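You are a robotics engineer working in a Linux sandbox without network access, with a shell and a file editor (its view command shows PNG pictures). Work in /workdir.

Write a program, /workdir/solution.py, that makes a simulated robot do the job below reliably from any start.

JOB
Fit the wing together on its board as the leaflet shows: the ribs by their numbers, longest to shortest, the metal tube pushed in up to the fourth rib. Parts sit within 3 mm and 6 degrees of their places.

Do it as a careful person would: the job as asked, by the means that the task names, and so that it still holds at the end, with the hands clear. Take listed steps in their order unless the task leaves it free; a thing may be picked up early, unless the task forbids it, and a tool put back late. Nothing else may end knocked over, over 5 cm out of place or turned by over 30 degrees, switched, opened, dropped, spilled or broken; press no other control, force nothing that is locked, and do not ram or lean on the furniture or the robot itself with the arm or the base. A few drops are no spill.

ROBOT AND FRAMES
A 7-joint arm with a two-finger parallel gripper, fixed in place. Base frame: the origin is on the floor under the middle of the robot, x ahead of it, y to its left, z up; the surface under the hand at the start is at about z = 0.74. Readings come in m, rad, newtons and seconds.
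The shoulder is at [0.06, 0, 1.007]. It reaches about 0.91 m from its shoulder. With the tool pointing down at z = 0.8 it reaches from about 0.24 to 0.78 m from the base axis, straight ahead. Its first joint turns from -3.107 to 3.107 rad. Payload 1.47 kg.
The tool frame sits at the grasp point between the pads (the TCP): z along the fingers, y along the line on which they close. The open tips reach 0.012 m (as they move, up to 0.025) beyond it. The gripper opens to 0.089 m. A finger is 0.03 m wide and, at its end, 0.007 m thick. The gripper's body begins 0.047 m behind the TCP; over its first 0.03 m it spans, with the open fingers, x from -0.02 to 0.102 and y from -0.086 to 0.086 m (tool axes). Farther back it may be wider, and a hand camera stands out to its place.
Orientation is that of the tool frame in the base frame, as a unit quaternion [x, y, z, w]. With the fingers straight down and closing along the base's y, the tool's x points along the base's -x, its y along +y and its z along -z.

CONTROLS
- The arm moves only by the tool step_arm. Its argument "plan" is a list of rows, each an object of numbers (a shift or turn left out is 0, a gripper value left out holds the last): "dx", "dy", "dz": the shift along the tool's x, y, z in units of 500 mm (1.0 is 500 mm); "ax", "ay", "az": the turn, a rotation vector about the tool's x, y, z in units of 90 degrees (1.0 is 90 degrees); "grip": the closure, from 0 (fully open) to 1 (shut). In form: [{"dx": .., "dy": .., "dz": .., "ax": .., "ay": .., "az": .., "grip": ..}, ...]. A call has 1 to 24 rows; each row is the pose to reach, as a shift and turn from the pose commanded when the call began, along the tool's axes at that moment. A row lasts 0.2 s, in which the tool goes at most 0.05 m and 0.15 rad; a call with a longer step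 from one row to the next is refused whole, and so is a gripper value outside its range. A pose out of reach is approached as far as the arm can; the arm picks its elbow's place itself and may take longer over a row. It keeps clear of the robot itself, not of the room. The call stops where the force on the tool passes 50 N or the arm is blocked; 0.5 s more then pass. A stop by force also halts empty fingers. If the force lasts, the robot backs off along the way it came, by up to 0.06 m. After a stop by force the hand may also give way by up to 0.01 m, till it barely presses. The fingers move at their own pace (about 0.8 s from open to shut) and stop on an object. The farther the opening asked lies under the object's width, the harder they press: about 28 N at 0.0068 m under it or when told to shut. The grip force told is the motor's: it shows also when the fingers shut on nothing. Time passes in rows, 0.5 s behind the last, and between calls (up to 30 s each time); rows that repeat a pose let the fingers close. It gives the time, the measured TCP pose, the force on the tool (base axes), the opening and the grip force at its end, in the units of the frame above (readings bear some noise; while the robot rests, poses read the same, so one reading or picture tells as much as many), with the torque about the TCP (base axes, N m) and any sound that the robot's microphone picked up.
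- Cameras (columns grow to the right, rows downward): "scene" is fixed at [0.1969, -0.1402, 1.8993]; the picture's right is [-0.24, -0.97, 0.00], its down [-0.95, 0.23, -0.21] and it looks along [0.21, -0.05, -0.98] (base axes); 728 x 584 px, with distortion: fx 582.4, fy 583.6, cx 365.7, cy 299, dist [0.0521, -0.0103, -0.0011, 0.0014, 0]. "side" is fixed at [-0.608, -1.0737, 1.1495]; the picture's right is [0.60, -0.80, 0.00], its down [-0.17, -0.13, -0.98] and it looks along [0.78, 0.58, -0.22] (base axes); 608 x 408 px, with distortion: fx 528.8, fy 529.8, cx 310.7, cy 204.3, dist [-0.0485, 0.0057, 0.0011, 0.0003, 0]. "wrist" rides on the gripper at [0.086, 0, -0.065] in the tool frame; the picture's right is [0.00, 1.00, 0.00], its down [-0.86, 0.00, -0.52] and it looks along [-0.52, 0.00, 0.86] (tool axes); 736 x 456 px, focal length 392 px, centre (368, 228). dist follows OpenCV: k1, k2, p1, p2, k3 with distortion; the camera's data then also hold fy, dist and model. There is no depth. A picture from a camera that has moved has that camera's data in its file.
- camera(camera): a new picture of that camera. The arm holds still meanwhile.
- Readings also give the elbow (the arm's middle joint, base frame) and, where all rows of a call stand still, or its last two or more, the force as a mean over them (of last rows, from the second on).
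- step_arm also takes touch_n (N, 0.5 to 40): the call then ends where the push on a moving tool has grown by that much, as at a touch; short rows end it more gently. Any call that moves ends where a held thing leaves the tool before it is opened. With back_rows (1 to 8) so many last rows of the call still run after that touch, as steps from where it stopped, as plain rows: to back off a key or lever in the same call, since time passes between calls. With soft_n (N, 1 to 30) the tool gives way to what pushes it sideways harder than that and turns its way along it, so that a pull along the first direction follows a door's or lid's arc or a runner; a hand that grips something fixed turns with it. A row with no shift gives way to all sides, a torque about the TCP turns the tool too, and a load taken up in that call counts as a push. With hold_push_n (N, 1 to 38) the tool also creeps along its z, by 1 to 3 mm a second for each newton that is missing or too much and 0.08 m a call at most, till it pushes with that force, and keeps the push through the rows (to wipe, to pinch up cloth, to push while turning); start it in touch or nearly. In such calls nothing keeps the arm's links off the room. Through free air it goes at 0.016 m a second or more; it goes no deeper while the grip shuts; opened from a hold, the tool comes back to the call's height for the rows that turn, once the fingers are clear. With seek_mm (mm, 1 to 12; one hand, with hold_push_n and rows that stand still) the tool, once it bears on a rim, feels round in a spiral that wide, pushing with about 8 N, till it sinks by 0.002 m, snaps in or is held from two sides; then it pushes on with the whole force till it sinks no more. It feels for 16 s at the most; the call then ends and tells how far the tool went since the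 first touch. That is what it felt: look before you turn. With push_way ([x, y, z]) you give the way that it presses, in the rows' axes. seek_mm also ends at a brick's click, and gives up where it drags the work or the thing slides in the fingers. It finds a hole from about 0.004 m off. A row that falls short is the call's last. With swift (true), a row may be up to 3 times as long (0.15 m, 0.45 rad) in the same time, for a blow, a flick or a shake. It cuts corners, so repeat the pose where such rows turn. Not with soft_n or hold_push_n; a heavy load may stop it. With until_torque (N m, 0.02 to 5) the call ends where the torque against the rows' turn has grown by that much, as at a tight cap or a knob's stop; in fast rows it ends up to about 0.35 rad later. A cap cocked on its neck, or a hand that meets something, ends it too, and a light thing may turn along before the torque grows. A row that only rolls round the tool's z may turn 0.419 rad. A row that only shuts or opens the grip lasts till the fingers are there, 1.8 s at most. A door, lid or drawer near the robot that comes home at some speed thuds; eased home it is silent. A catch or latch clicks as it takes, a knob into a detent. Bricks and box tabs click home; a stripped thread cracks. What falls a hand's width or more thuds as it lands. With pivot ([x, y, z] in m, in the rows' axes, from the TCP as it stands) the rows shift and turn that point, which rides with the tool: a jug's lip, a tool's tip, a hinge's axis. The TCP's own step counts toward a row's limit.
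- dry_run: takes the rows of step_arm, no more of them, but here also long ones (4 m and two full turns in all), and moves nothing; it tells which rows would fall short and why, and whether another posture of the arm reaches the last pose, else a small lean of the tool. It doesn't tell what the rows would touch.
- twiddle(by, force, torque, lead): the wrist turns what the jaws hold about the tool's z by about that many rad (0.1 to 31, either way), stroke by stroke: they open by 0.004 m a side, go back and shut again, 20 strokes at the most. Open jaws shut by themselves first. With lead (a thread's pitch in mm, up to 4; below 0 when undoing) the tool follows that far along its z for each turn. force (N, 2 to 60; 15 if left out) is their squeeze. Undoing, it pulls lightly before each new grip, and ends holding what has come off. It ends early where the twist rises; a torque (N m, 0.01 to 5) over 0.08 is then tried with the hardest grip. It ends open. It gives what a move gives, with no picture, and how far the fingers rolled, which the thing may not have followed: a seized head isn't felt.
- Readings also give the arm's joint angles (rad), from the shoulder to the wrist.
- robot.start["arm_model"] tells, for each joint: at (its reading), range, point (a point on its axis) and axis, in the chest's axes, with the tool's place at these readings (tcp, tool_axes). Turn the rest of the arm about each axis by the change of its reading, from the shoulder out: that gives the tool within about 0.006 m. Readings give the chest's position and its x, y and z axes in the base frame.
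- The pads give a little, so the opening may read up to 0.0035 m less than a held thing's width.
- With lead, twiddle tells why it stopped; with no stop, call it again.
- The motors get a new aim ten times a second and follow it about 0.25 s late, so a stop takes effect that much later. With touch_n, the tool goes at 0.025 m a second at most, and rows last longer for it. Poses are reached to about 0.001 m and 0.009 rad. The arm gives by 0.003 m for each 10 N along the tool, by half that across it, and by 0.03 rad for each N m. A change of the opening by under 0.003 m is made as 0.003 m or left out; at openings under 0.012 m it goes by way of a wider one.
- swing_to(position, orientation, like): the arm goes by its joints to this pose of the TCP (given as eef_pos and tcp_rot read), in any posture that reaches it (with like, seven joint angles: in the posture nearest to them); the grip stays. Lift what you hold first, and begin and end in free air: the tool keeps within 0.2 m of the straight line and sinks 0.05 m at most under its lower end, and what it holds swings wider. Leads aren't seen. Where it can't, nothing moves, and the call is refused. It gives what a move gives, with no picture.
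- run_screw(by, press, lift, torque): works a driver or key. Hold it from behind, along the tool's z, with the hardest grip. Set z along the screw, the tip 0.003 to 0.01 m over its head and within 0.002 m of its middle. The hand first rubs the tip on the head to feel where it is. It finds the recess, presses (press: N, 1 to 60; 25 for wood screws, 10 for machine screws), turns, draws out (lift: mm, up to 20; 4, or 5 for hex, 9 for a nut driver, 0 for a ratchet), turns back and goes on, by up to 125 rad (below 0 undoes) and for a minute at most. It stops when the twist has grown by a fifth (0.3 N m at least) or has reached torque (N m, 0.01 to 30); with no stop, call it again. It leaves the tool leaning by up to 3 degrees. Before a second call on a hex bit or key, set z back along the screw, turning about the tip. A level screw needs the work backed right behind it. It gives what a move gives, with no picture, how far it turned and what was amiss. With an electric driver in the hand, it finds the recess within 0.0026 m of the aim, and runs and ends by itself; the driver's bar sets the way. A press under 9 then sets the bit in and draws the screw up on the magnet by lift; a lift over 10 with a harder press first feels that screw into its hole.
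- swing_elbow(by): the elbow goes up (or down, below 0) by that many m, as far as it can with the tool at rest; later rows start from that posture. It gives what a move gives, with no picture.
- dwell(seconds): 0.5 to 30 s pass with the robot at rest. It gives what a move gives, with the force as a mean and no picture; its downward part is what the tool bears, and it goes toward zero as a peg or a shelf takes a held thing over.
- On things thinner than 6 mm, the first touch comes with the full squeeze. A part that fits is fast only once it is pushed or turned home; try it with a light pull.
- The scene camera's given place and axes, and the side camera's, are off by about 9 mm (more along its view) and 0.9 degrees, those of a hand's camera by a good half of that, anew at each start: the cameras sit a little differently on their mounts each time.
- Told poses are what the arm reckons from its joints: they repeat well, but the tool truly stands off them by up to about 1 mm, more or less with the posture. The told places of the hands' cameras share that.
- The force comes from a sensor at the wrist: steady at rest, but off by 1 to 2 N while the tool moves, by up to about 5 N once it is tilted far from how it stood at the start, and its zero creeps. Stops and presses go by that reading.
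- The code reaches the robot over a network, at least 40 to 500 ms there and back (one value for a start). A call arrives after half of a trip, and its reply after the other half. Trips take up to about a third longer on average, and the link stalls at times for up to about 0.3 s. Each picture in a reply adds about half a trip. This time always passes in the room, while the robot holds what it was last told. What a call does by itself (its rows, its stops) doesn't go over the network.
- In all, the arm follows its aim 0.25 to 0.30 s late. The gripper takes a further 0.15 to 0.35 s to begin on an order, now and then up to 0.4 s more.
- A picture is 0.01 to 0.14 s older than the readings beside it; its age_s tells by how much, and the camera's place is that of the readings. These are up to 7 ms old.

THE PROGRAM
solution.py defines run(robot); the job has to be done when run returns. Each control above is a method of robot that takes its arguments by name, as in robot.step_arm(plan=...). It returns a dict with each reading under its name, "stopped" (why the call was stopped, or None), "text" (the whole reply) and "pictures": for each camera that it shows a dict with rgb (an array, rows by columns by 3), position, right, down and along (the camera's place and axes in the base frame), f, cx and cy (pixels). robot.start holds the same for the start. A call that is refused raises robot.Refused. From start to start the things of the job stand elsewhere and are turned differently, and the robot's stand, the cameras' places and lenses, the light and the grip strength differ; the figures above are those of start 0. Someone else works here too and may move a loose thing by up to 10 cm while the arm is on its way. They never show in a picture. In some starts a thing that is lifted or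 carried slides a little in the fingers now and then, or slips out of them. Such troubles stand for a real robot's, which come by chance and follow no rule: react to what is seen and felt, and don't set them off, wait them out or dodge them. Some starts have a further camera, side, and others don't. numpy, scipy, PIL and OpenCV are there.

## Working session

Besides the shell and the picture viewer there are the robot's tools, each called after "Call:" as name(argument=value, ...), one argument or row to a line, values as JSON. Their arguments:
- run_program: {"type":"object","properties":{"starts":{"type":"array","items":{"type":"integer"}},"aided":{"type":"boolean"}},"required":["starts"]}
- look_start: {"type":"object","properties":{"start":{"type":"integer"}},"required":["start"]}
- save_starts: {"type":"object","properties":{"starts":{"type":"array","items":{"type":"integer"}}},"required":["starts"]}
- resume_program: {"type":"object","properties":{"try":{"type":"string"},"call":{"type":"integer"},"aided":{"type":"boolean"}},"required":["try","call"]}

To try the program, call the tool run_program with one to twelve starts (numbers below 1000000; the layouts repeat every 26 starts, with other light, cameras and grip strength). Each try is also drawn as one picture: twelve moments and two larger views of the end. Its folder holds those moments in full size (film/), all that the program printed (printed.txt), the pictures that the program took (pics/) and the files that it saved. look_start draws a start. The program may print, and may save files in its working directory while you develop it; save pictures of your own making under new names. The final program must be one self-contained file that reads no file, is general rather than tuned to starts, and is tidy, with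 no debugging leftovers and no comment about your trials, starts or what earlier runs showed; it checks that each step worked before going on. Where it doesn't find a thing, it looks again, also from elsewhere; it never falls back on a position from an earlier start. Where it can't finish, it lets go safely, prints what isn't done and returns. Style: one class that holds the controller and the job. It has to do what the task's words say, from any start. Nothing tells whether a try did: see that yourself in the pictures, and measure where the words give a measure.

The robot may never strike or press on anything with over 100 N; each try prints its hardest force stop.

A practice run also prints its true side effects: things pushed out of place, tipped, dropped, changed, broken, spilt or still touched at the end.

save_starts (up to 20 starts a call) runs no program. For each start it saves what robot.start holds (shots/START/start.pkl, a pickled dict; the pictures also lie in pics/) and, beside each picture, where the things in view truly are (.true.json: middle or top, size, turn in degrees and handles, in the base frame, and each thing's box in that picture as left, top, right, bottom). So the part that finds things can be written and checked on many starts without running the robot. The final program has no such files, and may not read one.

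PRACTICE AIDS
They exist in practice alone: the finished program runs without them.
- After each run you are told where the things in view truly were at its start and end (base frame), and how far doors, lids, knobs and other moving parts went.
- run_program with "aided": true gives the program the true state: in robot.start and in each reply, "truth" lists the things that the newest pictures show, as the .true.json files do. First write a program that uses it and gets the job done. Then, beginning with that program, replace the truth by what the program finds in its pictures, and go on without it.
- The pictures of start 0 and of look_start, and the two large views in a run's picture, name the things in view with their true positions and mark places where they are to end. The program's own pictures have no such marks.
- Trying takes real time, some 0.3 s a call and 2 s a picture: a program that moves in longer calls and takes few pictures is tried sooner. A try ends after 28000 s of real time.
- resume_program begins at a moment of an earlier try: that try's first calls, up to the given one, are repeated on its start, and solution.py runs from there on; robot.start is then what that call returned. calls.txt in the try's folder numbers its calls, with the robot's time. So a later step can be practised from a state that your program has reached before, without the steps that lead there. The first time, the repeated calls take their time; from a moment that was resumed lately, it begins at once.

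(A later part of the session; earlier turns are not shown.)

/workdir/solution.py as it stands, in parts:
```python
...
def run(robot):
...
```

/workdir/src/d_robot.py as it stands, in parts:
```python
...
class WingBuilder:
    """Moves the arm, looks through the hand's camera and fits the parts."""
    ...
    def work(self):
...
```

```bash
cd /workdir && sed -n 1,380p src/d_robot.py
```

```text
# ---------------------------------------------------------------- the job

def require(condition, trouble):
    if not condition:
        raise RuntimeError(trouble)


class WingBuilder:
    """Moves the arm, looks through the hand's camera and fits the parts."""

    def __init__(self, robot):
        self.robot = robot
        self.reply = robot.start
        self.aim = self.measured()
        self.parts = make_parts()
        self.blocks = jig_blocks(self.parts)
        self.jig = joined(self.blocks)
        self.lines = plan_lines()
        self.sheet = prism([(-210, -117.5), (210, -117.5), (210, 117.5), (-210, 117.5)], 2, -0.01, 0, 5)
        self.slab = moved(prism(box_outline(235, 20), 0, -210, 210, 50), pose(z=-20))
        self.gains = None           # white balance
        self.mount = np.eye(4)      # the camera's true pose, seen from its told pose
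        self.board = None           # the board's latest pose
        self.bench = None           # the board's first pose, round which things are laid out
        self.rack = None            # the pose of the ribs' rack
        self.rest_z = REST_Z        # height of the strips' rest, as the arm reckons it
        self.held = None            # pose of the part in the fingers, in the tool's frame
        self.troubled = False       # whether something has gone amiss since the last review

    # ------------------------------------------------------------ the arm

    def measured(self):
        matrix = np.eye(4)
        matrix[:3, :3] = Rotation.from_quat(self.reply['tcp_rot']).as_matrix()
        matrix[:3, 3] = np.array(self.reply['eef_pos']) * 1000
        return matrix

    def opening(self):
        return self.reply['opening'] * 1000

    def follow(self, poses, opening=None, **options):
        """Runs through the poses, one a row; returns whether the last was reached."""
        for first in range(0, len(poses), 24):
            batch = poses[first:first + 24]
            rows = []
            for target in batch:
                step = untwist(inverse(self.aim) @ target) / ([500] * 3 + [500 * np.pi] * 3)
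                rows.append(dict(zip(('dx', 'dy', 'dz', 'ax', 'ay', 'az'), map(float, step))))
                if opening is not None:
                    rows[-1]['grip'] = float(np.clip(1 - opening / FULL_OPENING, 0, 1))
            self.reply = self.robot.step_arm(plan=rows, **options)
            self.trace(batch[-1], options)  #DEV
            here = self.measured()
            if 'lies on the row' in self.reply['text']:
                self.aim = nearest_on_path([self.aim] + batch, here[:3, 3])
                return False
            if self.reply['stopped'] or 'out of reach' in self.reply['text']:
                self.aim = here
                return False
            self.aim = batch[-1]
        return True

    def move(self, *targets, opening=None, stride=45.0, **options):
        return self.follow(trail(self.aim, targets, stride), opening, **options)

    def set_opening(self, opening):
        self.follow([self.aim], opening)

    def swing(self, target):
        """Goes by the joints into the elbow-up posture, which also makes the commanded pose known exactly."""
        bearing = bearing_of(target[:3, 3])
        like = [bearing, -0.2, 0, 2.0, 0, 1.3, wrap(bearing - heading_of(target))]
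        try:
            self.reply = self.robot.swing_to(position=list(target[:3, 3] / 1000), like=list(map(float, like)),
                                             orientation=list(Rotation.from_matrix(target[:3, :3]).as_quat()))
        except self.robot.Refused as error:
            self.note('swing refused', error)  #DEV
            return False
        self.trace(target, 'swing')  #DEV
        self.aim = self.measured() if self.reply['stopped'] else target
        return not self.reply['stopped']

    def unwind(self):
        """Takes up the elbow-up posture in the free air before the shoulder."""
        self.swing(pose(*SHOULDER[:2], 1030, bearing_of(self.aim[:3, 3])) @ hand((340, 0, 0), 0))

    def hazard(self, tool, load=()):
        """A cost for a pose that strains the arm or brings hand or load near the leaflet or the arm's foot."""
        points = apply(tool, np.vstack([HAND, *load]))
        depth = 130 - np.linalg.norm(points[:, :2] - SHOULDER[:2], axis=1).min()
        if self.bench is not None:
            u, v, z = apply(inverse(self.bench), points).T
            depth = max(depth, np.min([270 - abs(u), v - 220 - 0.25 * z, 260 - z], 0).max())
        return 3 * strain(tool) + max(0.0, depth) / 3

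    def easiest(self, options):
        """Of pairs of a cost and a pose, the pose for which cost and hazard are least."""
        return min(options, key=lambda option: option[0] + self.hazard(option[1]))[1]

    def upright_hand(self, place, height):
        """The tool at a height over a pose, closing across it, whichever way round is easier."""
        return self.easiest([(0.1 * abs(wrap(heading_of(place) + turn - heading_of(self.aim))),
                              place @ hand((0, 0, height), turn)) for turn in (0, np.pi)])

    def route(self, target, height, load=(), stride=45):
        """Poses up to a height and across to above the target, drawn back from the leaflet where need be."""
        start, end = (raised(tool, max(0.0, height - tool[2, 3])) for tool in (self.aim, target))
        back = np.zeros(3) if self.bench is None else -self.bench[:3, 1]
        options = []
        for first, second in product((0, 70, 140), repeat=2):
            poses = trail(self.aim, [start, shifted(start, first * back), shifted(end, second * back), end], stride)
            options.append(((first + second) / 70 + stride / 45 * sum(self.hazard(tool, load) for tool in poses), poses))
        return min(options, key=lambda option: option[0])[1]

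    def travel(self, target, opening=None):
        """Brings the empty hand to a pose; returns whether it got there."""
        if self.aim[2, 3] < 830:
            self.move(raised(self.aim, 835 - self.aim[2, 3]))
        for _ in range(2):
            poses = self.route(target, CRUISE_Z)
            if not self.follow(poses, opening):
                self.move(raised(self.aim, 40))
            if np.linalg.norm(self.aim[:3, 3] - poses[-1][:3, 3]) < 150:
                self.swing(poses[-1])
                return self.aim is target or self.move(target)
            self.unwind()
        return False

    # ------------------------------------------------------------ the camera

    def view_of(self, picture):
        if self.gains is None:
            self.gains = white_balance(picture['rgb'])
        gains = np.ones(3, np.float32) if self.gains is None else self.gains
        view = make_view(picture, self.measured()[:3, 3], self.opening(), gains)
        view.camera = view.camera @ self.mount
        view.seen = inverse(view.camera)
        view.free = view.board = view.clear = unhidden(view, self.mount)
        view.wing = view.wood = np.zeros_like(view.free)
        if self.board is not None:
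            view.board = paint(view, self.sheet, view.seen @ self.board)
            slab, margin = paint(view, self.slab, view.seen @ self.board), np.ones((5, 5), np.uint8)
            view.clear = view.free & (cv2.dilate(slab, margin) <= cv2.erode(view.board, margin))
            view.wing, view.wood = wing_masks(view, self.parts, self.board)
        return view

    def photo(self):
        self.reply = self.robot.dwell(seconds=0.5)
        picture = self.robot.camera(camera='wrist')['pictures']['wrist']
        self.keep(picture)  #DEV
        return self.view_of(picture)

    def look(self, tool, opening=FULL_OPENING):
        self.travel(tool, opening)
        return self.photo()

    def look_down(self, point, distance):
        """A view of a point from above."""
        return self.look(self.easiest([
            (2 * abs(lean - CAMERA_TILT) + abs(turn), viewpoint(point, distance, bearing_of(point) + turn, lean))
            for lean in (0.2, 0.35, CAMERA_TILT, 0.7, 0.9) for turn in (0, 0.4, -0.4)]))

    def look_across(self, part, place, farther=0):
        """A view of a part's whole length, from the side."""
        middle, distance = apply(place, (0, 0, part.height / 2)), 150 + part.length / 4 + farther
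        return self.look(self.easiest([
            (cost + 0.2 * abs(wrap(heading - heading_of(self.aim))), viewpoint(middle, distance, heading, lean))
            for heading in heading_of(place) + np.array([0.5, -0.5]) * np.pi
            for cost, lean in ((0, -0.1), (0.3, 0.05), (0.8, 0.2), (1.5, 1.05))]))

    # ------------------------------------------------------------ the board

    def board_marks(self, view, relation, reach):
        marks = line_marks(view, self.lines, relation, reach), outline_marks(view, self.jig, 'block', relation, reach)
        return [np.vstack(pair) for pair in zip(*marks)]

    def spot_board(self):
        """The board's rough pose and a view of it; looks round the table if it is not in sight."""
        if self.bench is None:
            view = self.photo()
            self.unwind()
        else:
            view = self.look_down(self.bench[:3, 3], 400)
        for bearing in (None, 0.35, -0.3, 0.9, -0.9, 0.0, 1.5, -1.5):
            if bearing is not None:
                point = apply(pose(*SHOULDER[:2], BOARD_Z, bearing), (400, 0, 0))
                view = self.look(viewpoint(point, 420, bearing, 0.3))
            rough = match_blocks(view, self.blocks)
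            if rough is not None:
                view = self.look(viewpoint(rough[:3, 3], 330, heading_of(rough) + np.pi / 2, 0.3))
                rough = match_blocks(view, self.blocks)
            if rough is not None:
                return rough, view
        raise RuntimeError('the board is nowhere to be seen')

    def find_board(self):
        """Finds the board; the first time, more views of it also tell how the camera sits on the hand."""
        first = self.bench is None
        rough, view = self.spot_board()
        views = [view]
        stations = ((-90, 190, 1, 0), (90, 170, 1, 0.1), (-110, 170, 0, 0), (110, 170, 0, 0), (120, 190, 2, 0), (-100, 170, 2, 0))
        for u, distance, turn, lean in stations if first else stations[:2]:
            tool = viewpoint(apply(rough, (u, 0, 0)), distance, heading_of(rough) + turn * np.pi / 2, lean)
            require(self.travel(tool, FULL_OPENING), 'the hand does not get round the board')
            views.append(self.photo())

        def board_at(values):
            return rough @ twist([*values[6:9], 0, 0, values[9]])

        spreads = [10, 10, 10, 15, 15, 15] if first else [0.01] * 6
        values, count = adjust(views, lambda x: [inverse(view.camera @ twist(x[:6])) @ board_at(x) for view in views],
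                               self.board_marks, spreads + [10, 10, 0.3, 20], (30, 20, 12, 6, 3, 2))
        self.note('calibrated', values.round(2), count)  #DEV
        require(count > (2500 if first else 300), 'the views of the board do not agree')
        self.mount, self.board = self.mount @ twist(values[:6]), board_at(values)
        self.bench = self.board if first else self.bench

    def board_in(self, view, least=25):
        """The board's pose as this view shows it, free of the arm's own errors; the board slides easily."""
        values, count = adjust([view], lambda x: [view.seen @ self.board @ twist(x)], self.board_marks,
                               [1, 1, 0.2, 0.5, 0.5, 2], (6, 3, 2))
        board = self.board @ twist(values * (count > 20))
        count += len(outline_marks(view, self.sheet, 'sheet', view.seen @ board, 2)[0])
        self.note('board', values.round(2), count)  #DEV
        if count < least:
            self.board = None
            raise RuntimeError('the board is not where it was')
        if count > 200:
            self.board = self.board @ twist(values * [1, 1, 0, 0, 0, 1])
        return board

    # ------------------------------------------------------------ finding the parts

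    def locate(self, part):
        """Looks over the table until the part is found; returns the posture in which it lies."""
        side = -1 if part.kind in ('rib', 'tip') else 1
        points = [apply(self.bench, (side * u, v, -20)) for u, v in LOOKOUTS]
        if part.last_seen is None:
            ways = [self.survey_rack, self.search] if part.kind == 'rib' else [self.survey]
        else:
            points.insert(0, np.r_[part.last_seen, TABLE_Z])
            ways = [self.search, self.survey_rack] if part.kind == 'rib' else [self.search]
        for point in points:
            wide = self.look_down(point, 430)
            for way in ways:
                found = way(part, wide)
                if found:
                    return found
        raise RuntimeError('it is nowhere to be seen')

    def surfaces(self, place):
        """The heights at which a part may lie at this place."""
        u, v, _ = apply(inverse(self.board), place[:3, 3])
        return [BOARD_Z] if abs(u) < 210 and abs(v) < 118 else [self.rest_z, self.rest_z + TABLE_Z - REST_Z]

    def guess(self, postures, wide):
        """Rough poses of the things in a wide view that may be a part in one of these postures, the likeliest first."""
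        layers, bars, guesses = materials(wide), [], []
        for material, length, width in sorted({(posture.material, *bar_size(posture)) for posture in postures}):
            taken = [(bar, length, 14) for bar in bars]
            if material == 'rib' and length < 200 and self.rack is not None:
                taken.append((self.rack, 230, 60))
            bars += [bar for bar in find_bars(wide, layers[material], length, width, 756, 0.35)[:8]
                     if not any(overlap(bar, length, *other) for other in taken)]
        for bar in bars:
            scores = []
            for posture in postures:
                place, _ = fit(posture, raised(bar, -3 - posture.height / 2), [wide], [6, 4, 3, 0.1, 15, 20])
                score = likeness(wide, layers[posture.material], posture.shape, place)
                scores.append(score + (score > 0.4 and right_wood(posture, wide, place)))
            if max(scores) > 0.4 and np.linalg.norm((bar[:3, 3] - SHOULDER)[:2]) < 880:
                guesses.append((max(scores), bar))
        self.note('guesses', [(round(float(score), 2), bar[:2, 3].round()) for score, bar in guesses])  #DEV
        return [bar for _, bar in sorted(guesses, key=lambda guess: -guess[0])]

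    def survey(self, part, wide):
        """Looks closely at each thing that may be the part, lying as it was laid out; returns it, or None."""
        for bar in self.guess([part], wide):
            if self.surfaces(bar) == [BOARD_Z] and part.kind == 'tube':
                continue
            if part.kind == 'tip':
                close, surfaces = self.look_down(bar[:3, 3], 220), self.surfaces(bar)[-1:]
            else:
                close, surfaces = self.look_across(part, raised(bar, -7)), self.surfaces(bar)
            place = measure(part, bar, [wide, close], surfaces)
            score = likeness(close, materials(close)['rib' if part.kind == 'edge' else part.kind], part.shape, place)
            self.note('measured', part.name, 0, show(place), round(score, 2), right_wood(part, close, place))  #DEV
            likely = score > {'edge': 0.72, 'tube': 0.42}.get(part.kind, 0.5) and right_wood(part, close, place)
            if likely and (part.kind != 'spar' or abs(roll_of(place)) < 0.2):
                part.pose = upright(part, place)
                if part.kind == 'edge' and abs(place[2, 3] - REST_Z) < 5 and part.pose[2, 0] == 0:
                    self.rest_z = place[2, 3]
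                return part
        return None

    def search(self, part, wide):
        """As survey, for a part that may lie anyhow; returns the posture in which it is found, or None."""
        alike = [other for other in self.parts if not other.fitted and other.pose is None
                 and (other.kind == part.kind or {other.kind, part.kind} == {'spar', 'edge'})]
        bars = self.guess([part, *part.fallen], wide)
        if part.hint is not None:
            bars.insert(0, raised(part.hint, part.height / 2))
            part.hint = None
        for bar in bars:
            close, surfaces = self.look_across(part, raised(bar, -7)), self.surfaces(bar)
            above = self.look_down(bar[:3, 3], 250)
            if part.kind == 'tube':
                found = posture_of(part, 0.0)
                place = settle(part, bar, [wide, above, close], range(740, 795, 4), [2, 1, 1, 0, 15, 10])
                share = np.mean([likeness(view, materials(view)['tube'], part.shape, place) for view in (above, close)])
            else:
                found, place, share = identify(alike, wide, bar, [above, close], surfaces + [surfaces[0] + 14])
            self.note('identified', found.name, round(np.degrees(found.roll)), show(place), round(share, 2))  #DEV
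            if found.name == part.name and share > (0.48 if part.kind == 'rib' else 0.4) and place[2, 3] > TABLE_Z - 5:
                found = as_gripped(part, found, between_ends(close, found, place) if part.kind == 'carbon' else place)
                found.crowding = crowding(above, found, found.pose)
                part.hint, part.open_side = found.pose, open_side(above, found, found.pose)
                return found
        return None

    def survey_rack(self, part, wide):
        """Finds the rack in a wide view and reads which rib stands where; returns the posture of this one, or None."""
        ribs = [rib for rib in self.parts if rib.kind == 'rib']
        for rack in find_bars(wide, materials(wide)['rib'], 212, 100, RACK_Z, 0.6)[:1]:
            rack = aligned(rack, pose(yaw=bearing_of(rack[:3, 3]) - np.pi / 2))
            views = [self.look(self.easiest([
                (2 * abs(lean - CAMERA_TILT), viewpoint(apply(rack, (x, -40, 0)), 260, heading_of(rack) + np.pi / 2, lean))
                for lean in (0.35, CAMERA_TILT, 0.7)])) for x in (-30, 30)]
            rack, layers = fit_rack(views, rack)
            if self.rack is None:
                for rib, place in read_rack(views, layers, rack, ribs):
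                    self.note('in rack', rib.name, show(place))  #DEV
                    rib.pose, self.rack = place, aligned(rack, place @ pose(yaw=-np.pi / 2))
                return part if part.pose is not None else None
            rack, others = aligned(rack, self.rack), [rib for rib in ribs if rib.pose is not None]
            for rib in others:
                rib.pose = rack @ inverse(self.rack) @ rib.pose
            self.rack, place = rack, find_stray(views, layers, rack, part, others)
            if place is not None:
                gap = min([abs(apply(inverse(place), rib.pose[:3, 3])[1]) for rib in others] + [26])
                shift = apply(inverse(rack), place[:3, 3])[1]
                self.note('stray', show(place), round(gap, 1), round(shift, 1))  #DEV
                found = part if gap > 17 and abs(shift) < 25 and len(part.blocked) < 2 else posture_of(part, 0.0)
                found.pose = upright(found, place)
                found.crowding = {} if found is part else crowding(views[0], found, found.pose)
                return found
        return None

    # ------------------------------------------------------------ taking a part

    def goal(self, part, spot):
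        """Where a part is to go; a strip that is laid crosswise gets the end with the fingers toward the robot."""
        return self.board @ part.place @ pose(yaw=np.pi * (part.crosswise and spot < 0))

    def plan_grip(self, part):
        """The tool's pose in the part's frame, its pose for taking it, and the width that it closes on."""
        on_table = part.pose[2, 3] < RACK_Z - 1.5 and part.kind != 'rib'
        rolls = (0, 0.05, 0.1) + ((0.2, 0.3) if on_table or part.kind == 'tube' else ())
        if part.width > 20:
            rolls = (0,)
        leans = (0, 0.17, 0.35, 0.5, 0.65) if part.kind == 'rib' else (0, 0.17, -0.15, 0.35, -0.3)
        ways = (0, np.pi) if part.kind in ('carbon', 'tube') else (0,)
        work = joined([self.sheet, self.jig] + [moved(other.body, other.place) for other in self.parts if other.fitted])
        work = apply(self.board, work.samples[:, 0])
        work = work[(abs(apply(inverse(part.pose), work)) < [part.length / 2 + 25, part.width / 2 + 20, 60]).all(1)]
        options = []
        for spot, turn, lean in product(part.spots, (0, np.pi), leans):
            middle, width, tips = section(part, spot)
            corner = 15 * abs(np.sin(lean))
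            tips = max(tips, corner - 3) if part.kind == 'tube' else tips + corner - (corner > 5) * (tips > 3) * 2
            grip = hand((spot, middle, tips), turn, lean) @ pose(z=-fingertip(width))
            cost = part.spots[spot] + 4 * abs(lean) + (lean < 0) + self.hazard(self.goal(part, spot) @ grip)
            cost += 1.5 * (part.kind == 'rib' and turn > 0) + 0.5 * (40 < abs(spot) < 86 and not on_table)
            for way, roll, sign in product(ways, rolls, (1, -1)):
                place = part.pose @ pose(yaw=way)
                tool = place @ pose(z=max(tips, 0) + 3 * roll) @ pose(roll=sign * roll) @ pose(z=-max(tips, 0)) @ grip
                room = 15 * part.crowding.get(-spot if way else spot, 0) + 2 * intrusion(tool, width, work)
                room += sum(3 + 2 * (tool[:3, 2] @ other[:3, 2] > 0.97) for other in part.blocked
```

```bash
cd /workdir && sed -n 381,740p src/d_robot.py; sed -n 1,75p src/x_dev.py
```

```text
                            if np.linalg.norm((tool - other)[:2, 3]) < 16)
                options.append((cost + 12 * roll + room + self.hazard(tool), grip, tool, place, width))
        cost, grip, tool, part.pose, width = min(options, key=lambda option: option[0])
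        self.note('grip', round(cost, 2), show(grip), show(tool), round(width, 1))  #DEV
        return grip, inverse(part.pose) @ tool, width

    def holding(self, width=None):
        """Whether the fingers hold something, or something of this width."""
        return (self.reply['grasp_force'] > 10 and self.opening() > 2.5
                and (width is None or -3 < self.opening() - width < 1.5))

    def pick(self, part, astray=False):
        """Checks the part's pose from just above it, grips it and lifts it; a part astray may show too little for that."""
        grip, reach, width = self.plan_grip(part)
        point = apply(part.pose, (0 if part.kind == 'rib' else grip[0, 3], 0, part.height))
        view = self.look(aimed(part.pose @ reach, point, 160), width + (5.5 if part.blocked else 9))
        ends = 3 if part.kind in ('rib', 'tip') else 0.01
        place, count = fit(part, part.pose, [view], [ends, 3, ends / 2, 0.01, 0.01, 20])
        self.note('hover', untwist(inverse(part.pose) @ place).round(1), count)  #DEV
        place, part.pose = place if count >= 15 else part.pose, None
        require(count >= 15 or astray, 'it is no longer where it was seen')
        if self.rack is not None and part.kind == 'rib' and overlap(place, part.length, self.rack, 212, 50):
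            require(not rack_moved(view, self.rack), 'its rack has moved')
        tool = place @ reach
        if self.move(place @ pose(z=28) @ reach):
            self.move(tool, stride=4, touch_n=5)
        down = self.measured()[2, 3] - tool[2, 3] < (7 if part.place[2, 3] < 0 else 3 + 10 * abs(tool[2, 1]))
        if down:
            self.set_opening(0)
        if not down or not self.holding(None if part.roll else width):
            part.blocked.append(tool)
            raise RuntimeError('the fingers did not get round it')
        slip = untwist(reach @ inverse(self.measured()) @ place)
        self.held = inverse(grip) @ twist(slip * [1, 0, 1, 0, 1, 0])
        self.lift(part, place, view)

    def drag(self, part, side):
        """Draws a part on the table away from the thing that it lies against, with the shut fingers on its top."""
        top = part.pose @ pose(0, side * max(2, 9 - part.width / 2), part.height)
        tool = self.upright_hand(top, fingertip(0))
        require(self.travel(raised(tool, 25), 0), 'the hand did not get to it')
        self.set_opening(0)
        if not self.move(raised(tool, -4), stride=1.5, touch_n=2):
            self.move(shifted(self.aim, 22 * side * top[:3, 1]), stride=2, hold_push_n=2)
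        self.move(raised(self.aim, 50), stride=12)

    def lift(self, part, place, view):
        """Lifts the held part.

        A tube that is in the ribs is first drawn out; a strip whose rest comes along is peeled off, one end first.
        """
        along, across, up = apply(inverse(self.board @ self.parts[-1].place), place[:3, 3])
        if part.kind == 'tube' and along > -140 and np.hypot(across, up) < 7:
            self.move(shifted(self.aim, -(140 + along) * self.board[:3, 0]), stride=3)
        start = self.aim
        self.move(raised(start, 30), stride=8)
        for side in (1, -1, None):
            require(self.holding(), 'it slipped out of the fingers')
            if part.length < 300 or abs(place[2, 3] - REST_Z) > 6 or not clings(part, view, self.photo(), place, 30):
                return
            require(side, 'it is wedged in its rest')
            self.move(start, stride=4, touch_n=4)
            pivot = place @ pose(inverse(self.held)[0, 3] + 70 * side)
            self.move(*[pivot @ pose(pitch=side * angle) @ inverse(pivot) @ start for angle in np.linspace(0.01, 0.08, 8)])
            self.move(raised(self.aim, 10), raised(start, 30), stride=3)

    def stand_up(self, fallen, part):
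        """Points the hand upward and lets a fallen part tip over onto the lower pad; returns the posture then held.

        A part that only leant has been righted by the fingers as they shut.
        """
        if abs(fallen.roll) < 1.35 and self.holding(part.width):
            self.held[1, 3] = 0
            return part
        if abs(inverse(self.held)[0, 3] - part.balance) > 12 or abs(np.sin(fallen.roll)) < 0.99 or not self.holding(fallen.width):
            return fallen
        side, bearing = np.sign(fallen.roll), bearing_of(self.board[:3, 3])
        start = pose(*SHOULDER[:2], 880, bearing) @ pose(280, yaw=side * np.pi / 2)
        self.carry(fallen, start)

        def tilt(degrees):
            return self.follow([start @ pose(z=272, roll=-side * angle) @ pose(z=-272) @ inverse(self.held)
                                for angle in np.radians(degrees)])

        require(tilt(np.arange(6, 97, 6)), 'it could not be stood up')
        balance = 90 + np.degrees(np.arctan2(fallen.height, fallen.width))
        for peak in (balance + 3, balance + 6):
            self.set_opening(np.hypot(fallen.width, fallen.height) + 3)
            tilt(96 + (peak - 96) * np.array([0.3, 0.6, 0.85, 1, 1, 1, 0.7, 0.3, 0]))
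            self.set_opening(0)
            self.photo()  #DEV
            self.note('tipped', round(peak), round(self.opening(), 1))  #DEV
            if not self.holding(fallen.width):
                break
        tilt(np.arange(90, -1, -6))
        if not self.holding(part.width):
            return fallen
        self.held = self.held @ pose(z=fallen.height)
        return part

    # ------------------------------------------------------------ fitting a part

    def carry(self, part, place):
        """Brings the part that is held to a pose, gently and close over the work."""
        tool = place @ inverse(self.held)
        load = [apply(self.held, np.outer(np.linspace(-0.5, 0.5, 7), (part.length, 0, 0)))]
        height = BOARD_Z + (24 if part.kind in ('spar', 'edge') else 35) + tool[2, 3] - place[2, 3]
        poses = self.route(tool, height, load, 30)
        arrived = self.follow(poses + path(poses[-1], tool, 20))
        require(self.holding(), 'it slipped out of the fingers')
        require(arrived, 'the hand did not get to the board')

    def sight(self, part):
        """Measures the board and the held part in one picture; returns the tool's pose that fits the part."""
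        view = self.photo()
        require(self.holding(), 'it slipped out of the fingers')
        board = self.board_in(view, least=0)
        ends = 2 if part.kind in ('rib', 'tip') else 0.01
        place, count = fit(part, view.tool @ self.held, [view], [ends, 0.5, 0.01, 0.01, 0.01, 3])
        self.note('in hand', untwist(inverse(view.tool @ self.held) @ place).round(2), count)  #DEV
        if count > 25:
            self.held = inverse(view.tool) @ place
        return board @ part.place @ inverse(self.held)

    def lower(self, tool):
        """Goes down from above a pose until something is touched; returns by how much the hand stays above it."""
        self.move(raised(self.aim, max(0.0, tool[2, 3] + 17 - self.aim[2, 3])), raised(tool, 17), stride=10)
        self.move(raised(tool, -3), stride=1.5, touch_n=5)
        self.note('lowered', untwist(inverse(tool) @ self.measured()).round(1))  #DEV
        return self.measured()[2, 3] - tool[2, 3]

    def seat(self, part, feel):
        """Sets the held part into its place; with feel, tries along its length where it stays high."""
        self.carry(part, raised(self.board @ part.place, 24))
        along = (self.board @ part.place)[:3, 0]
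        tool = shifted(self.sight(part), 0.4 * (part.kind == 'tip') * self.board[:3, 0])
        enough = {'spar': 1.6, 'edge': 2.8, 'rib': 6.2, 'carbon': 6, 'tip': 12.5}[part.kind]
        heights = {}
        for shift in (0, 0.7, -0.7, 0.01, 1.4, -1.4, 2.6, -2.6):
            heights[shift] = self.lower(shifted(tool, shift * along))
            require(self.holding(), 'it slipped out of the fingers')
            if heights[shift] < enough or not feel:
                break
        else:
            self.lower(shifted(tool, min(heights, key=lambda shift: heights[shift] + 0.3 * abs(shift)) * along))
        self.let_go()

    def turn_over(self, fallen):
        """Lays a fallen strip across the spars, its held end rolled so far that it tips onto its underside."""
        spot = inverse(self.held)[0, 3]
        level = self.goal(fallen, spot)
        place = level @ resting(fallen.body, -TIPPING * np.sign(fallen.roll) * (abs(spot) > 100))
        self.carry(fallen, raised(level, 32))
        require(self.move(raised(place, 26) @ inverse(self.held)), 'the hand did not get to the board')
        self.photo()  #DEV
        self.move(place @ inverse(self.held), stride=2, touch_n=2)
        self.set_opening(self.opening() + 9)
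        self.held = None
        self.move(self.aim @ pose(z=-25), stride=4)

    def let_go(self):
        self.set_opening(np.clip(self.opening() + 8, 12, FULL_OPENING))
        self.held = None
        self.move(raised(self.aim, 45), stride=12)

    def press(self, part, point):
        """Pushes the part down with the shut fingers; returns by how much its top then stands too high."""
        tool = self.upright_hand(self.board @ part.place @ pose(*point), fingertip(0))
        self.follow(self.route(raised(tool, 30), tool[2, 3] + 30), 0)
        self.set_opening(0)
        self.move(raised(tool, 15))
        self.move(raised(tool, -3), stride=1.5, touch_n=8)
        height = self.measured()[2, 3] - tool[2, 3]
        self.note('pressed', round(height, 1))  #DEV
        self.move(raised(tool, 45), stride=12)
        return height

    def slide_back(self, part):
        """Slides the carbon spar to its place, as it creeps along its notches; returns whether it is there."""
        for _ in range(5):
            view = self.look_down(apply(self.board @ part.place, (-125, 0, 0)), 200)
            home = self.board_in(view) @ part.place
            shift = apply(inverse(home), between_ends(view, part, home, 14)[:3, 3])[0]
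            self.note('crept', round(shift, 1))  #DEV
            if abs(shift) < 1.4:
                return True
            step = np.clip(shift, -6, 6)
            tool = self.upright_hand(home @ pose(step / 2), fingertip(part.width) + part.tips + 1)
            require(self.travel(raised(tool, 25), part.width + 9), 'the hand did not get to it')
            if self.move(tool, stride=4, touch_n=5):
                self.set_opening(0)
                self.move(shifted(tool, -step * home[:3, 0]), stride=0.7, touch_n=4)
            self.let_go()
        return abs(shift) < 2.5

    def thread(self, part):
        """Feeds the held tube through the ribs' holes as far as the fingers can go, slowly where it meets a rib."""
        def tool_at(back):
            return self.board @ part.place @ pose(-back, side, up + 0.4) @ inverse(self.held)

        last = 68 + apply(inverse(self.held), [(0, 0, 0), (0, 0, 25)])[:, 0].max()
        legs = [(face + step, stride) for face in (132, 88, 44) for step, stride in ((4, 2.5), (-5, 0.5))]
        legs = [leg for leg in legs if leg[0] > last] + [(last, 0.7)]
        self.carry(part, self.board @ part.place @ pose(-140, 0, 15))
        for side, up in ((0, 0), (0, 1.4), (0, -1.4), (1.2, 0.7), (-1.2, 0.7), (1.2, -0.7), (-1.2, -0.7), (0, 2.8), (0, -2.8)):
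            self.move(tool_at(140), stride=6)
            all(self.move(tool_at(back), stride=stride, touch_n=2) for back, stride in legs)
            self.note('poked', side, up, apply(inverse(self.board @ part.place), (self.measured() @ self.held)[:3, 3]).round(1))  #DEV
            require(self.holding(), 'it slipped out of the fingers')
            if np.linalg.norm((self.measured() - tool_at(last))[:3, 3]) < 4:
                return self.let_go()
            self.move(tool_at(140), stride=5)
        raise RuntimeError('it does not go through the holes')

    def push_home(self, part, force):
        """Pushes the tube in with the shut fingers; returns whether it comes to a stop where it should."""
        self.board_in(self.look_down((self.board @ part.place)[:3, 3], 240))
        end = self.board @ part.place @ pose(-part.length / 2 - 15, 0, -3)
        tool, along = self.upright_hand(end, fingertip(0)), end[:3, 0]
        self.travel(raised(shifted(tool, -72 * along), 30), 0)
        self.set_opening(0)
        self.move(shifted(tool, -72 * along), stride=4, touch_n=4)
        if self.move(shifted(tool, -4 * along), stride=2.5, touch_n=force):
            self.move(shifted(tool, 4 * along), stride=0.4, touch_n=force)
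        short = (tool[:3, 3] - self.measured()[:3, 3]) @ along
        self.note('pushed', round(short, 1))  #DEV
        self.move(shifted(self.aim, -6 * along))
        self.move(raised(self.aim, 50), stride=12)
        return abs(short) < 2.2

    def shows_home(self, part, farther):
        """Whether a picture shows the part in its place."""
        home = self.board @ part.place
        if part.length > 300:
            view = self.look_across(part, home, farther)
        elif part.kind == 'rib':
            point = apply(home, (0, -70 - farther, 10))
            view = self.look(self.easiest([(0.5 * turn, viewpoint(point, 170 + farther, heading_of(home) + turn, 0.1))
                                           for turn in (0, np.pi)]))
        else:
            view = self.look_down(home[:3, 3], 200 + farther)
        home = self.board_in(view) @ part.place
        guesses = [home, home @ pose(yaw=np.pi)] if part.kind == 'spar' else [home]
        spreads = [3, 3, 1, 0.01, 0.01, 20] if part.kind == 'tip' else [0.05, 0.3, 3, 0.01, 20, 3]
        place, count = max((fit(part, guess, [view], spreads) for guess in guesses), key=lambda option: option[1])
        if part.kind == 'carbon':
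            place = between_ends(view, part, home)
        error = np.linalg.norm(apply(place, part.body.corners) - apply(home, part.body.corners), axis=1).max()
        self.note('inspected', part.name, untwist(inverse(home) @ place).round(1), count, round(error, 1))  #DEV
        return count > 40 and error < 2.3

    def inspect(self, part):
        """Whether the part is in its place; a picture that says no gets a second opinion."""
        return any(self.shows_home(part, farther) for farther in (0, 40))

    def expect(self, part, posture):
        """Notes where to look first for a part that is about to be let go of in this posture."""
        part.hint = self.board @ posture.place
        part.last_seen = part.hint[:2, 3]

    def insert(self, part, found):
        """Threads the held tube and pushes it home; one that lay astray is first laid flat and taken anew."""
        if found is not part:
            self.expect(part, found)
            self.carry(found, raised(part.hint, 24))
            self.lower(raised(part.hint, -3) @ inverse(self.held))
            self.let_go()
            require(self.survey(part, self.look_down(part.hint[:3, 3], 430)), 'it has rolled away')
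            self.pick(part)
        self.expect(part, part)
        self.thread(part)
        require(any(self.push_home(part, force) for force in (2, 3, 5)), 'it did not go home')

    def install(self, part):
        """One attempt at a part, from finding it to checking it in its place."""
        found = self.locate(part) if part.pose is None else part
        part.last_seen = found.pose[:2, 3]
        if part.blocked and part.open_side and found.pose[2, 3] < RACK_Z - 1:
            self.drag(found, part.open_side)
            part.pose = None
            part.blocked.clear()
            raise RuntimeError('it lay against something and is drawn away')
        self.pick(found, astray=part.hint is not None)
        part.blocked.clear()
        if part.kind == 'tube':
            return self.insert(part, found)
        if found.crosswise:
            self.expect(part, found)
            self.turn_over(found)
            raise RuntimeError('it had fallen over and is laid down again')
        held = self.stand_up(found, part) if found.roll else found
        self.expect(part, held)
        self.seat(held, feel=found is part)
        require(not held.roll and held.place is part.place, 'it had fallen over and is laid down again')
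        points = {'tip': [(8, -3)], 'carbon': [(-88, 0), (88, 0)]}.get(part.kind, [])
        heights = [self.press(part, (*point, part.height)) for point in points]
        require(all(abs(height) < 2.3 for height in heights), 'it stands too high')
        require((part.kind != 'carbon' or self.slide_back(part)) and self.inspect(part), 'it does not sit in its place')

    # ------------------------------------------------------------ the whole job

    def free_hand(self):
        """Lets go after a trouble; a part that is still held is first set down."""
        if self.held is not None and self.holding():
            self.move(raised(self.aim, TABLE_Z + 20 - self.aim[2, 3]), stride=3, touch_n=4)
        self.let_go()

    def persist(self, step, part):
        """Does a step with a part, again after each trouble; returns what the step returns."""
        for _ in range(ATTEMPTS):
            self.note('=====', part.name)  #DEV
            try:
                if self.board is None:
                    self.find_board()
                return step(part)
            except (RuntimeError, self.robot.Refused) as trouble:
                print(f'{part.name}: {trouble}')
                self.troubled = True
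                self.trouble(part, trouble)  #DEV
                if self.held is not None or part.last_seen is None:
                    part.last_seen, part.hint = self.aim[:2, 3], None
                self.free_hand()
        raise RuntimeError(f'the {part.name} could not be fitted')

    def complete(self, part):
        part.fitted = False
        self.persist(self.install, part)
        part.fitted = True

    def review(self):
        """Looks again at the parts that later ones can jolt out of place, and fits those anew that have moved.

        After a trouble this takes in the spars or the ribs too, as long as nothing lies on them.
        """
        checks = {'edge': self.inspect, 'tip': self.inspect, 'carbon': self.slide_back}
        kinds = {part.kind for part in self.parts if part.fitted}
        if self.troubled and 'carbon' not in kinds:
            checks['rib' if 'rib' in kinds else 'spar'] = self.inspect
        self.troubled = False
        for part in self.parts:
            if part.fitted and part.kind in checks and not self.persist(checks[part.kind], part):
                print(f'{part.name}: it has left its place')
                self.expect(part, part)
                if part.kind == 'edge':
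                    part.spots = {44 * bay: abs(bay) / 4 for bay in range(-2, 3)}
                self.complete(part)

    def work(self):
        try:
            for part in self.parts:
                self.complete(part)
                if self.troubled or part.name in ('rib 8', 'tube'):
                    self.review()
        except (RuntimeError, self.robot.Refused) as trouble:
            print(f'Stopped: {trouble}.')
        self.move(raised(self.aim, max(0.0, 950 - self.aim[2, 3])), opening=FULL_OPENING)
        missing = [part.name for part in self.parts if not part.fitted]
        print('Not done: ' + ', '.join(missing) if missing else 'The wing is assembled.')


import pickle, time, traceback, zlib, base64
np.set_printoptions(suppress=True, linewidth=220, precision=2)


def show(m):
    return f"{m[:3, 3].round(1)} ypr{np.degrees(Rotation.from_matrix(m[:3, :3]).as_euler('ZYX')).round(1)}"


class Enough(Exception):
    pass


class Dev(WingBuilder):
    shots = 0
    troubles = 0
    log = None
    drops = {}

    def out(self, *a):
        if self.log is None:
            self.log = open('log.txt', 'w')
        print(*a, file=self.log, flush=True)

    def note(self, *a):
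        self.out(f"[{self.reply['time_s']:.0f}]", *a)

    def trouble(self, part, trouble):
        self.note('TROUBLE', part.name, trouble)
        self.troubles += 1
        if self.troubles >= LIMIT:
            self.robot.camera(camera='scene')
            raise Enough('dev limit')

    def trace(self, target, options):
        r = self.reply
        e = untwist(inverse(target) @ self.measured())
        t = r['text'].split('\n')
        extra = [l for l in t if not any(l.startswith(k) for k in ('time_s', 'eef_pos', 'tcp_rot', 'ft_force', 'moment', 'opening', 'grasp_force', 'joint angles', 'elbow', 'chest', 'joints allow', 'mean force'))]
        self.out(f"   ~{r['time_s']:.1f} at {target[:3, 3].round(1)} h{np.degrees(heading_of(target)):.0f} e{e.round(1)} F{r['ft_force']} M{r['moment']} o{r['opening'] * 1000:.1f} g{r['grasp_force']} {options or ''} {' | '.join(extra)[:260]}")

    def keep(self, picture):
        self.shots += 1
        v = make_view(picture, self.measured()[:3, 3], 0, 1)
        self.out(f"   #pic {self.shots} e{untwist(inverse(self.aim) @ v.tool).round(1)} j{self.reply['joint angles']}")
        pickle.dump(dict(picture=picture, position=self.measured()[:3, 3], aim=self.aim, opening=self.opening(), mount=self.mount, board=self.board, gains=self.gains, held=self.held,
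                         parts=[(p.name, p.pose, p.fitted) for p in self.parts], time=self.reply['time_s'], rest_z=self.rest_z, rack=self.rack), open(f'p{self.shots}.pkl', 'wb'))

    def carry(self, part, place):
        if self.drops.get(part.name) and any(part is p for p in self.parts):
            share = self.drops[part.name].pop()
            tool = place @ inverse(self.held)
            poses = self.route(tool, BOARD_Z + (24 if part.kind in ('spar', 'edge') else 35) + tool[2, 3] - place[2, 3], (), 30)
            n = max(1, int(len(poses) * share) - 2)
            self.follow(poses[:n])
            self.follow(poses[n:n + 3] or [self.aim], part.width + 14)
            self.set_opening(0)
            self.note('DROPPED', part.name, share)
            raise RuntimeError('dropped on purpose')
        super().carry(part, place)


LIMIT = 5
STATE = None
DROPS = None
EXPERIMENT = None


def run(robot):
    try:
        d = Dev(robot)
        if STATE:
            s = pickle.loads(base64.b64decode(STATE))
            d.mount, d.board, d.bench, d.gains, d.rest_z = s['mount'], s['board'], s['board'], s['gains'], s.get('rest_z', REST_Z)
```

```bash
cd /workdir && cat > lint.py <<'EOF'
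import ast, builtins, sys, symtable
src = open(sys.argv[1]).read()
tree = ast.parse(src)
top = set(dir(builtins))
for node in tree.body:
    if isinstance(node, (ast.FunctionDef, ast.ClassDef)): top.add(node.name)
    elif isinstance(node, ast.Assign):
        for t in node.targets:
            top |= {n.id for n in ast.walk(t) if isinstance(n, ast.Name)}
    elif isinstance(node, (ast.Import, ast.ImportFrom)):
        top |= {(a.asname or a.name).split('.')[0] for a in node.names}
used = set()
def walk(tab):
    for s in tab.get_symbols():
        if s.is_global() and s.is_referenced() or tab.get_type() == 'module' and s.is_referenced():
            used.add(s.get_name())
            if s.get_name() not in top: print('undefined', s.get_name(), 'in', tab.get_name())
        if tab.get_type() == 'function' and s.is_local() and not s.is_referenced() and not s.get_name().startswith(('_', '.')):
            def free(t): return any(s.get_name() in c.get_frees() or free(c) for c in t.get_children() if c.get_type() == 'function')
            if not free(tab): print('unused local', s.get_name(), 'in', tab.get_name())
    for c in tab.get_children(): walk(c)
walk(symtable.symtable(src, 'x', 'exec'))
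print('unused top', sorted(top - set(dir(builtins)) - used))
for cls in [n for n in tree.body if isinstance(n, ast.ClassDef)]:
    methods = {n.name for n in cls.body if isinstance(n, ast.FunctionDef)}
    attrs = {n.attr for n in ast.walk(cls) if isinstance(n, ast.Attribute) and isinstance(n.value, ast.Name) and n.value.id == 'self' and isinstance(n.ctx, ast.Store)}
    reads = {n.attr for n in ast.walk(cls) if isinstance(n, ast.Attribute) and isinstance(n.value, ast.Name) and n.value.id == 'self' and isinstance(n.ctx, ast.Load)}
    print(cls.name, 'missing', sorted(reads - methods - attrs), 'unused', sorted((methods | attrs) - reads))
print('long lines', [(i + 1, len(l)) for i, l in enumerate(src.split('\n')) if len(l) > 125])
EOF
cat > final.sh <<'EOF'
cd /workdir && cat src/a_geometry.py src/b_vision.py src/c_find.py src/d_robot.py | grep -v '#DEV$' | sed 's/except self.robot.Refused as error:/except self.robot.Refused:/' > final.py
printf '\n\ndef run(robot):\n    WingBuilder(robot).work()\n' >> final.py
python lint.py final.py
EOF
sh final.sh; sh build.sh; printf '\nLIMIT = 22\n' >> solution.py; tail -5 solution.py
```

```text
unused local end in unhidden
unused local half in unhidden
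unused local sideways in profiles
unused local gauge in adjust
unused local x in lambda
unused local y in between_ends
unused local shape in in_wing
unused local place in in_wing
unused local wide in identify
unused local guess in identify
unused local surfaces in identify
unused local trial in identify
unused local middle in crowding
unused local width in crowding
unused local rack in rack_moved
unused local wood in rack_moved
unused local others in find_stray
unused local place in upright_hand
unused local height in upright_hand
unused local point in look_down
unused local distance in look_down
unused local middle in look_across
unused local distance in look_across
unused local x in lambda
unused local side in locate
unused local x in survey_rack
unused local pivot in lift
unused local point in shows_home
unused top ['run']
WingBuilder missing [] unused ['__init__', 'work']
long lines [(1147, 130), (1390, 130), (1513, 127)]
        print(e)
    except Exception:
        traceback.print_exc()

LIMIT = 22
```

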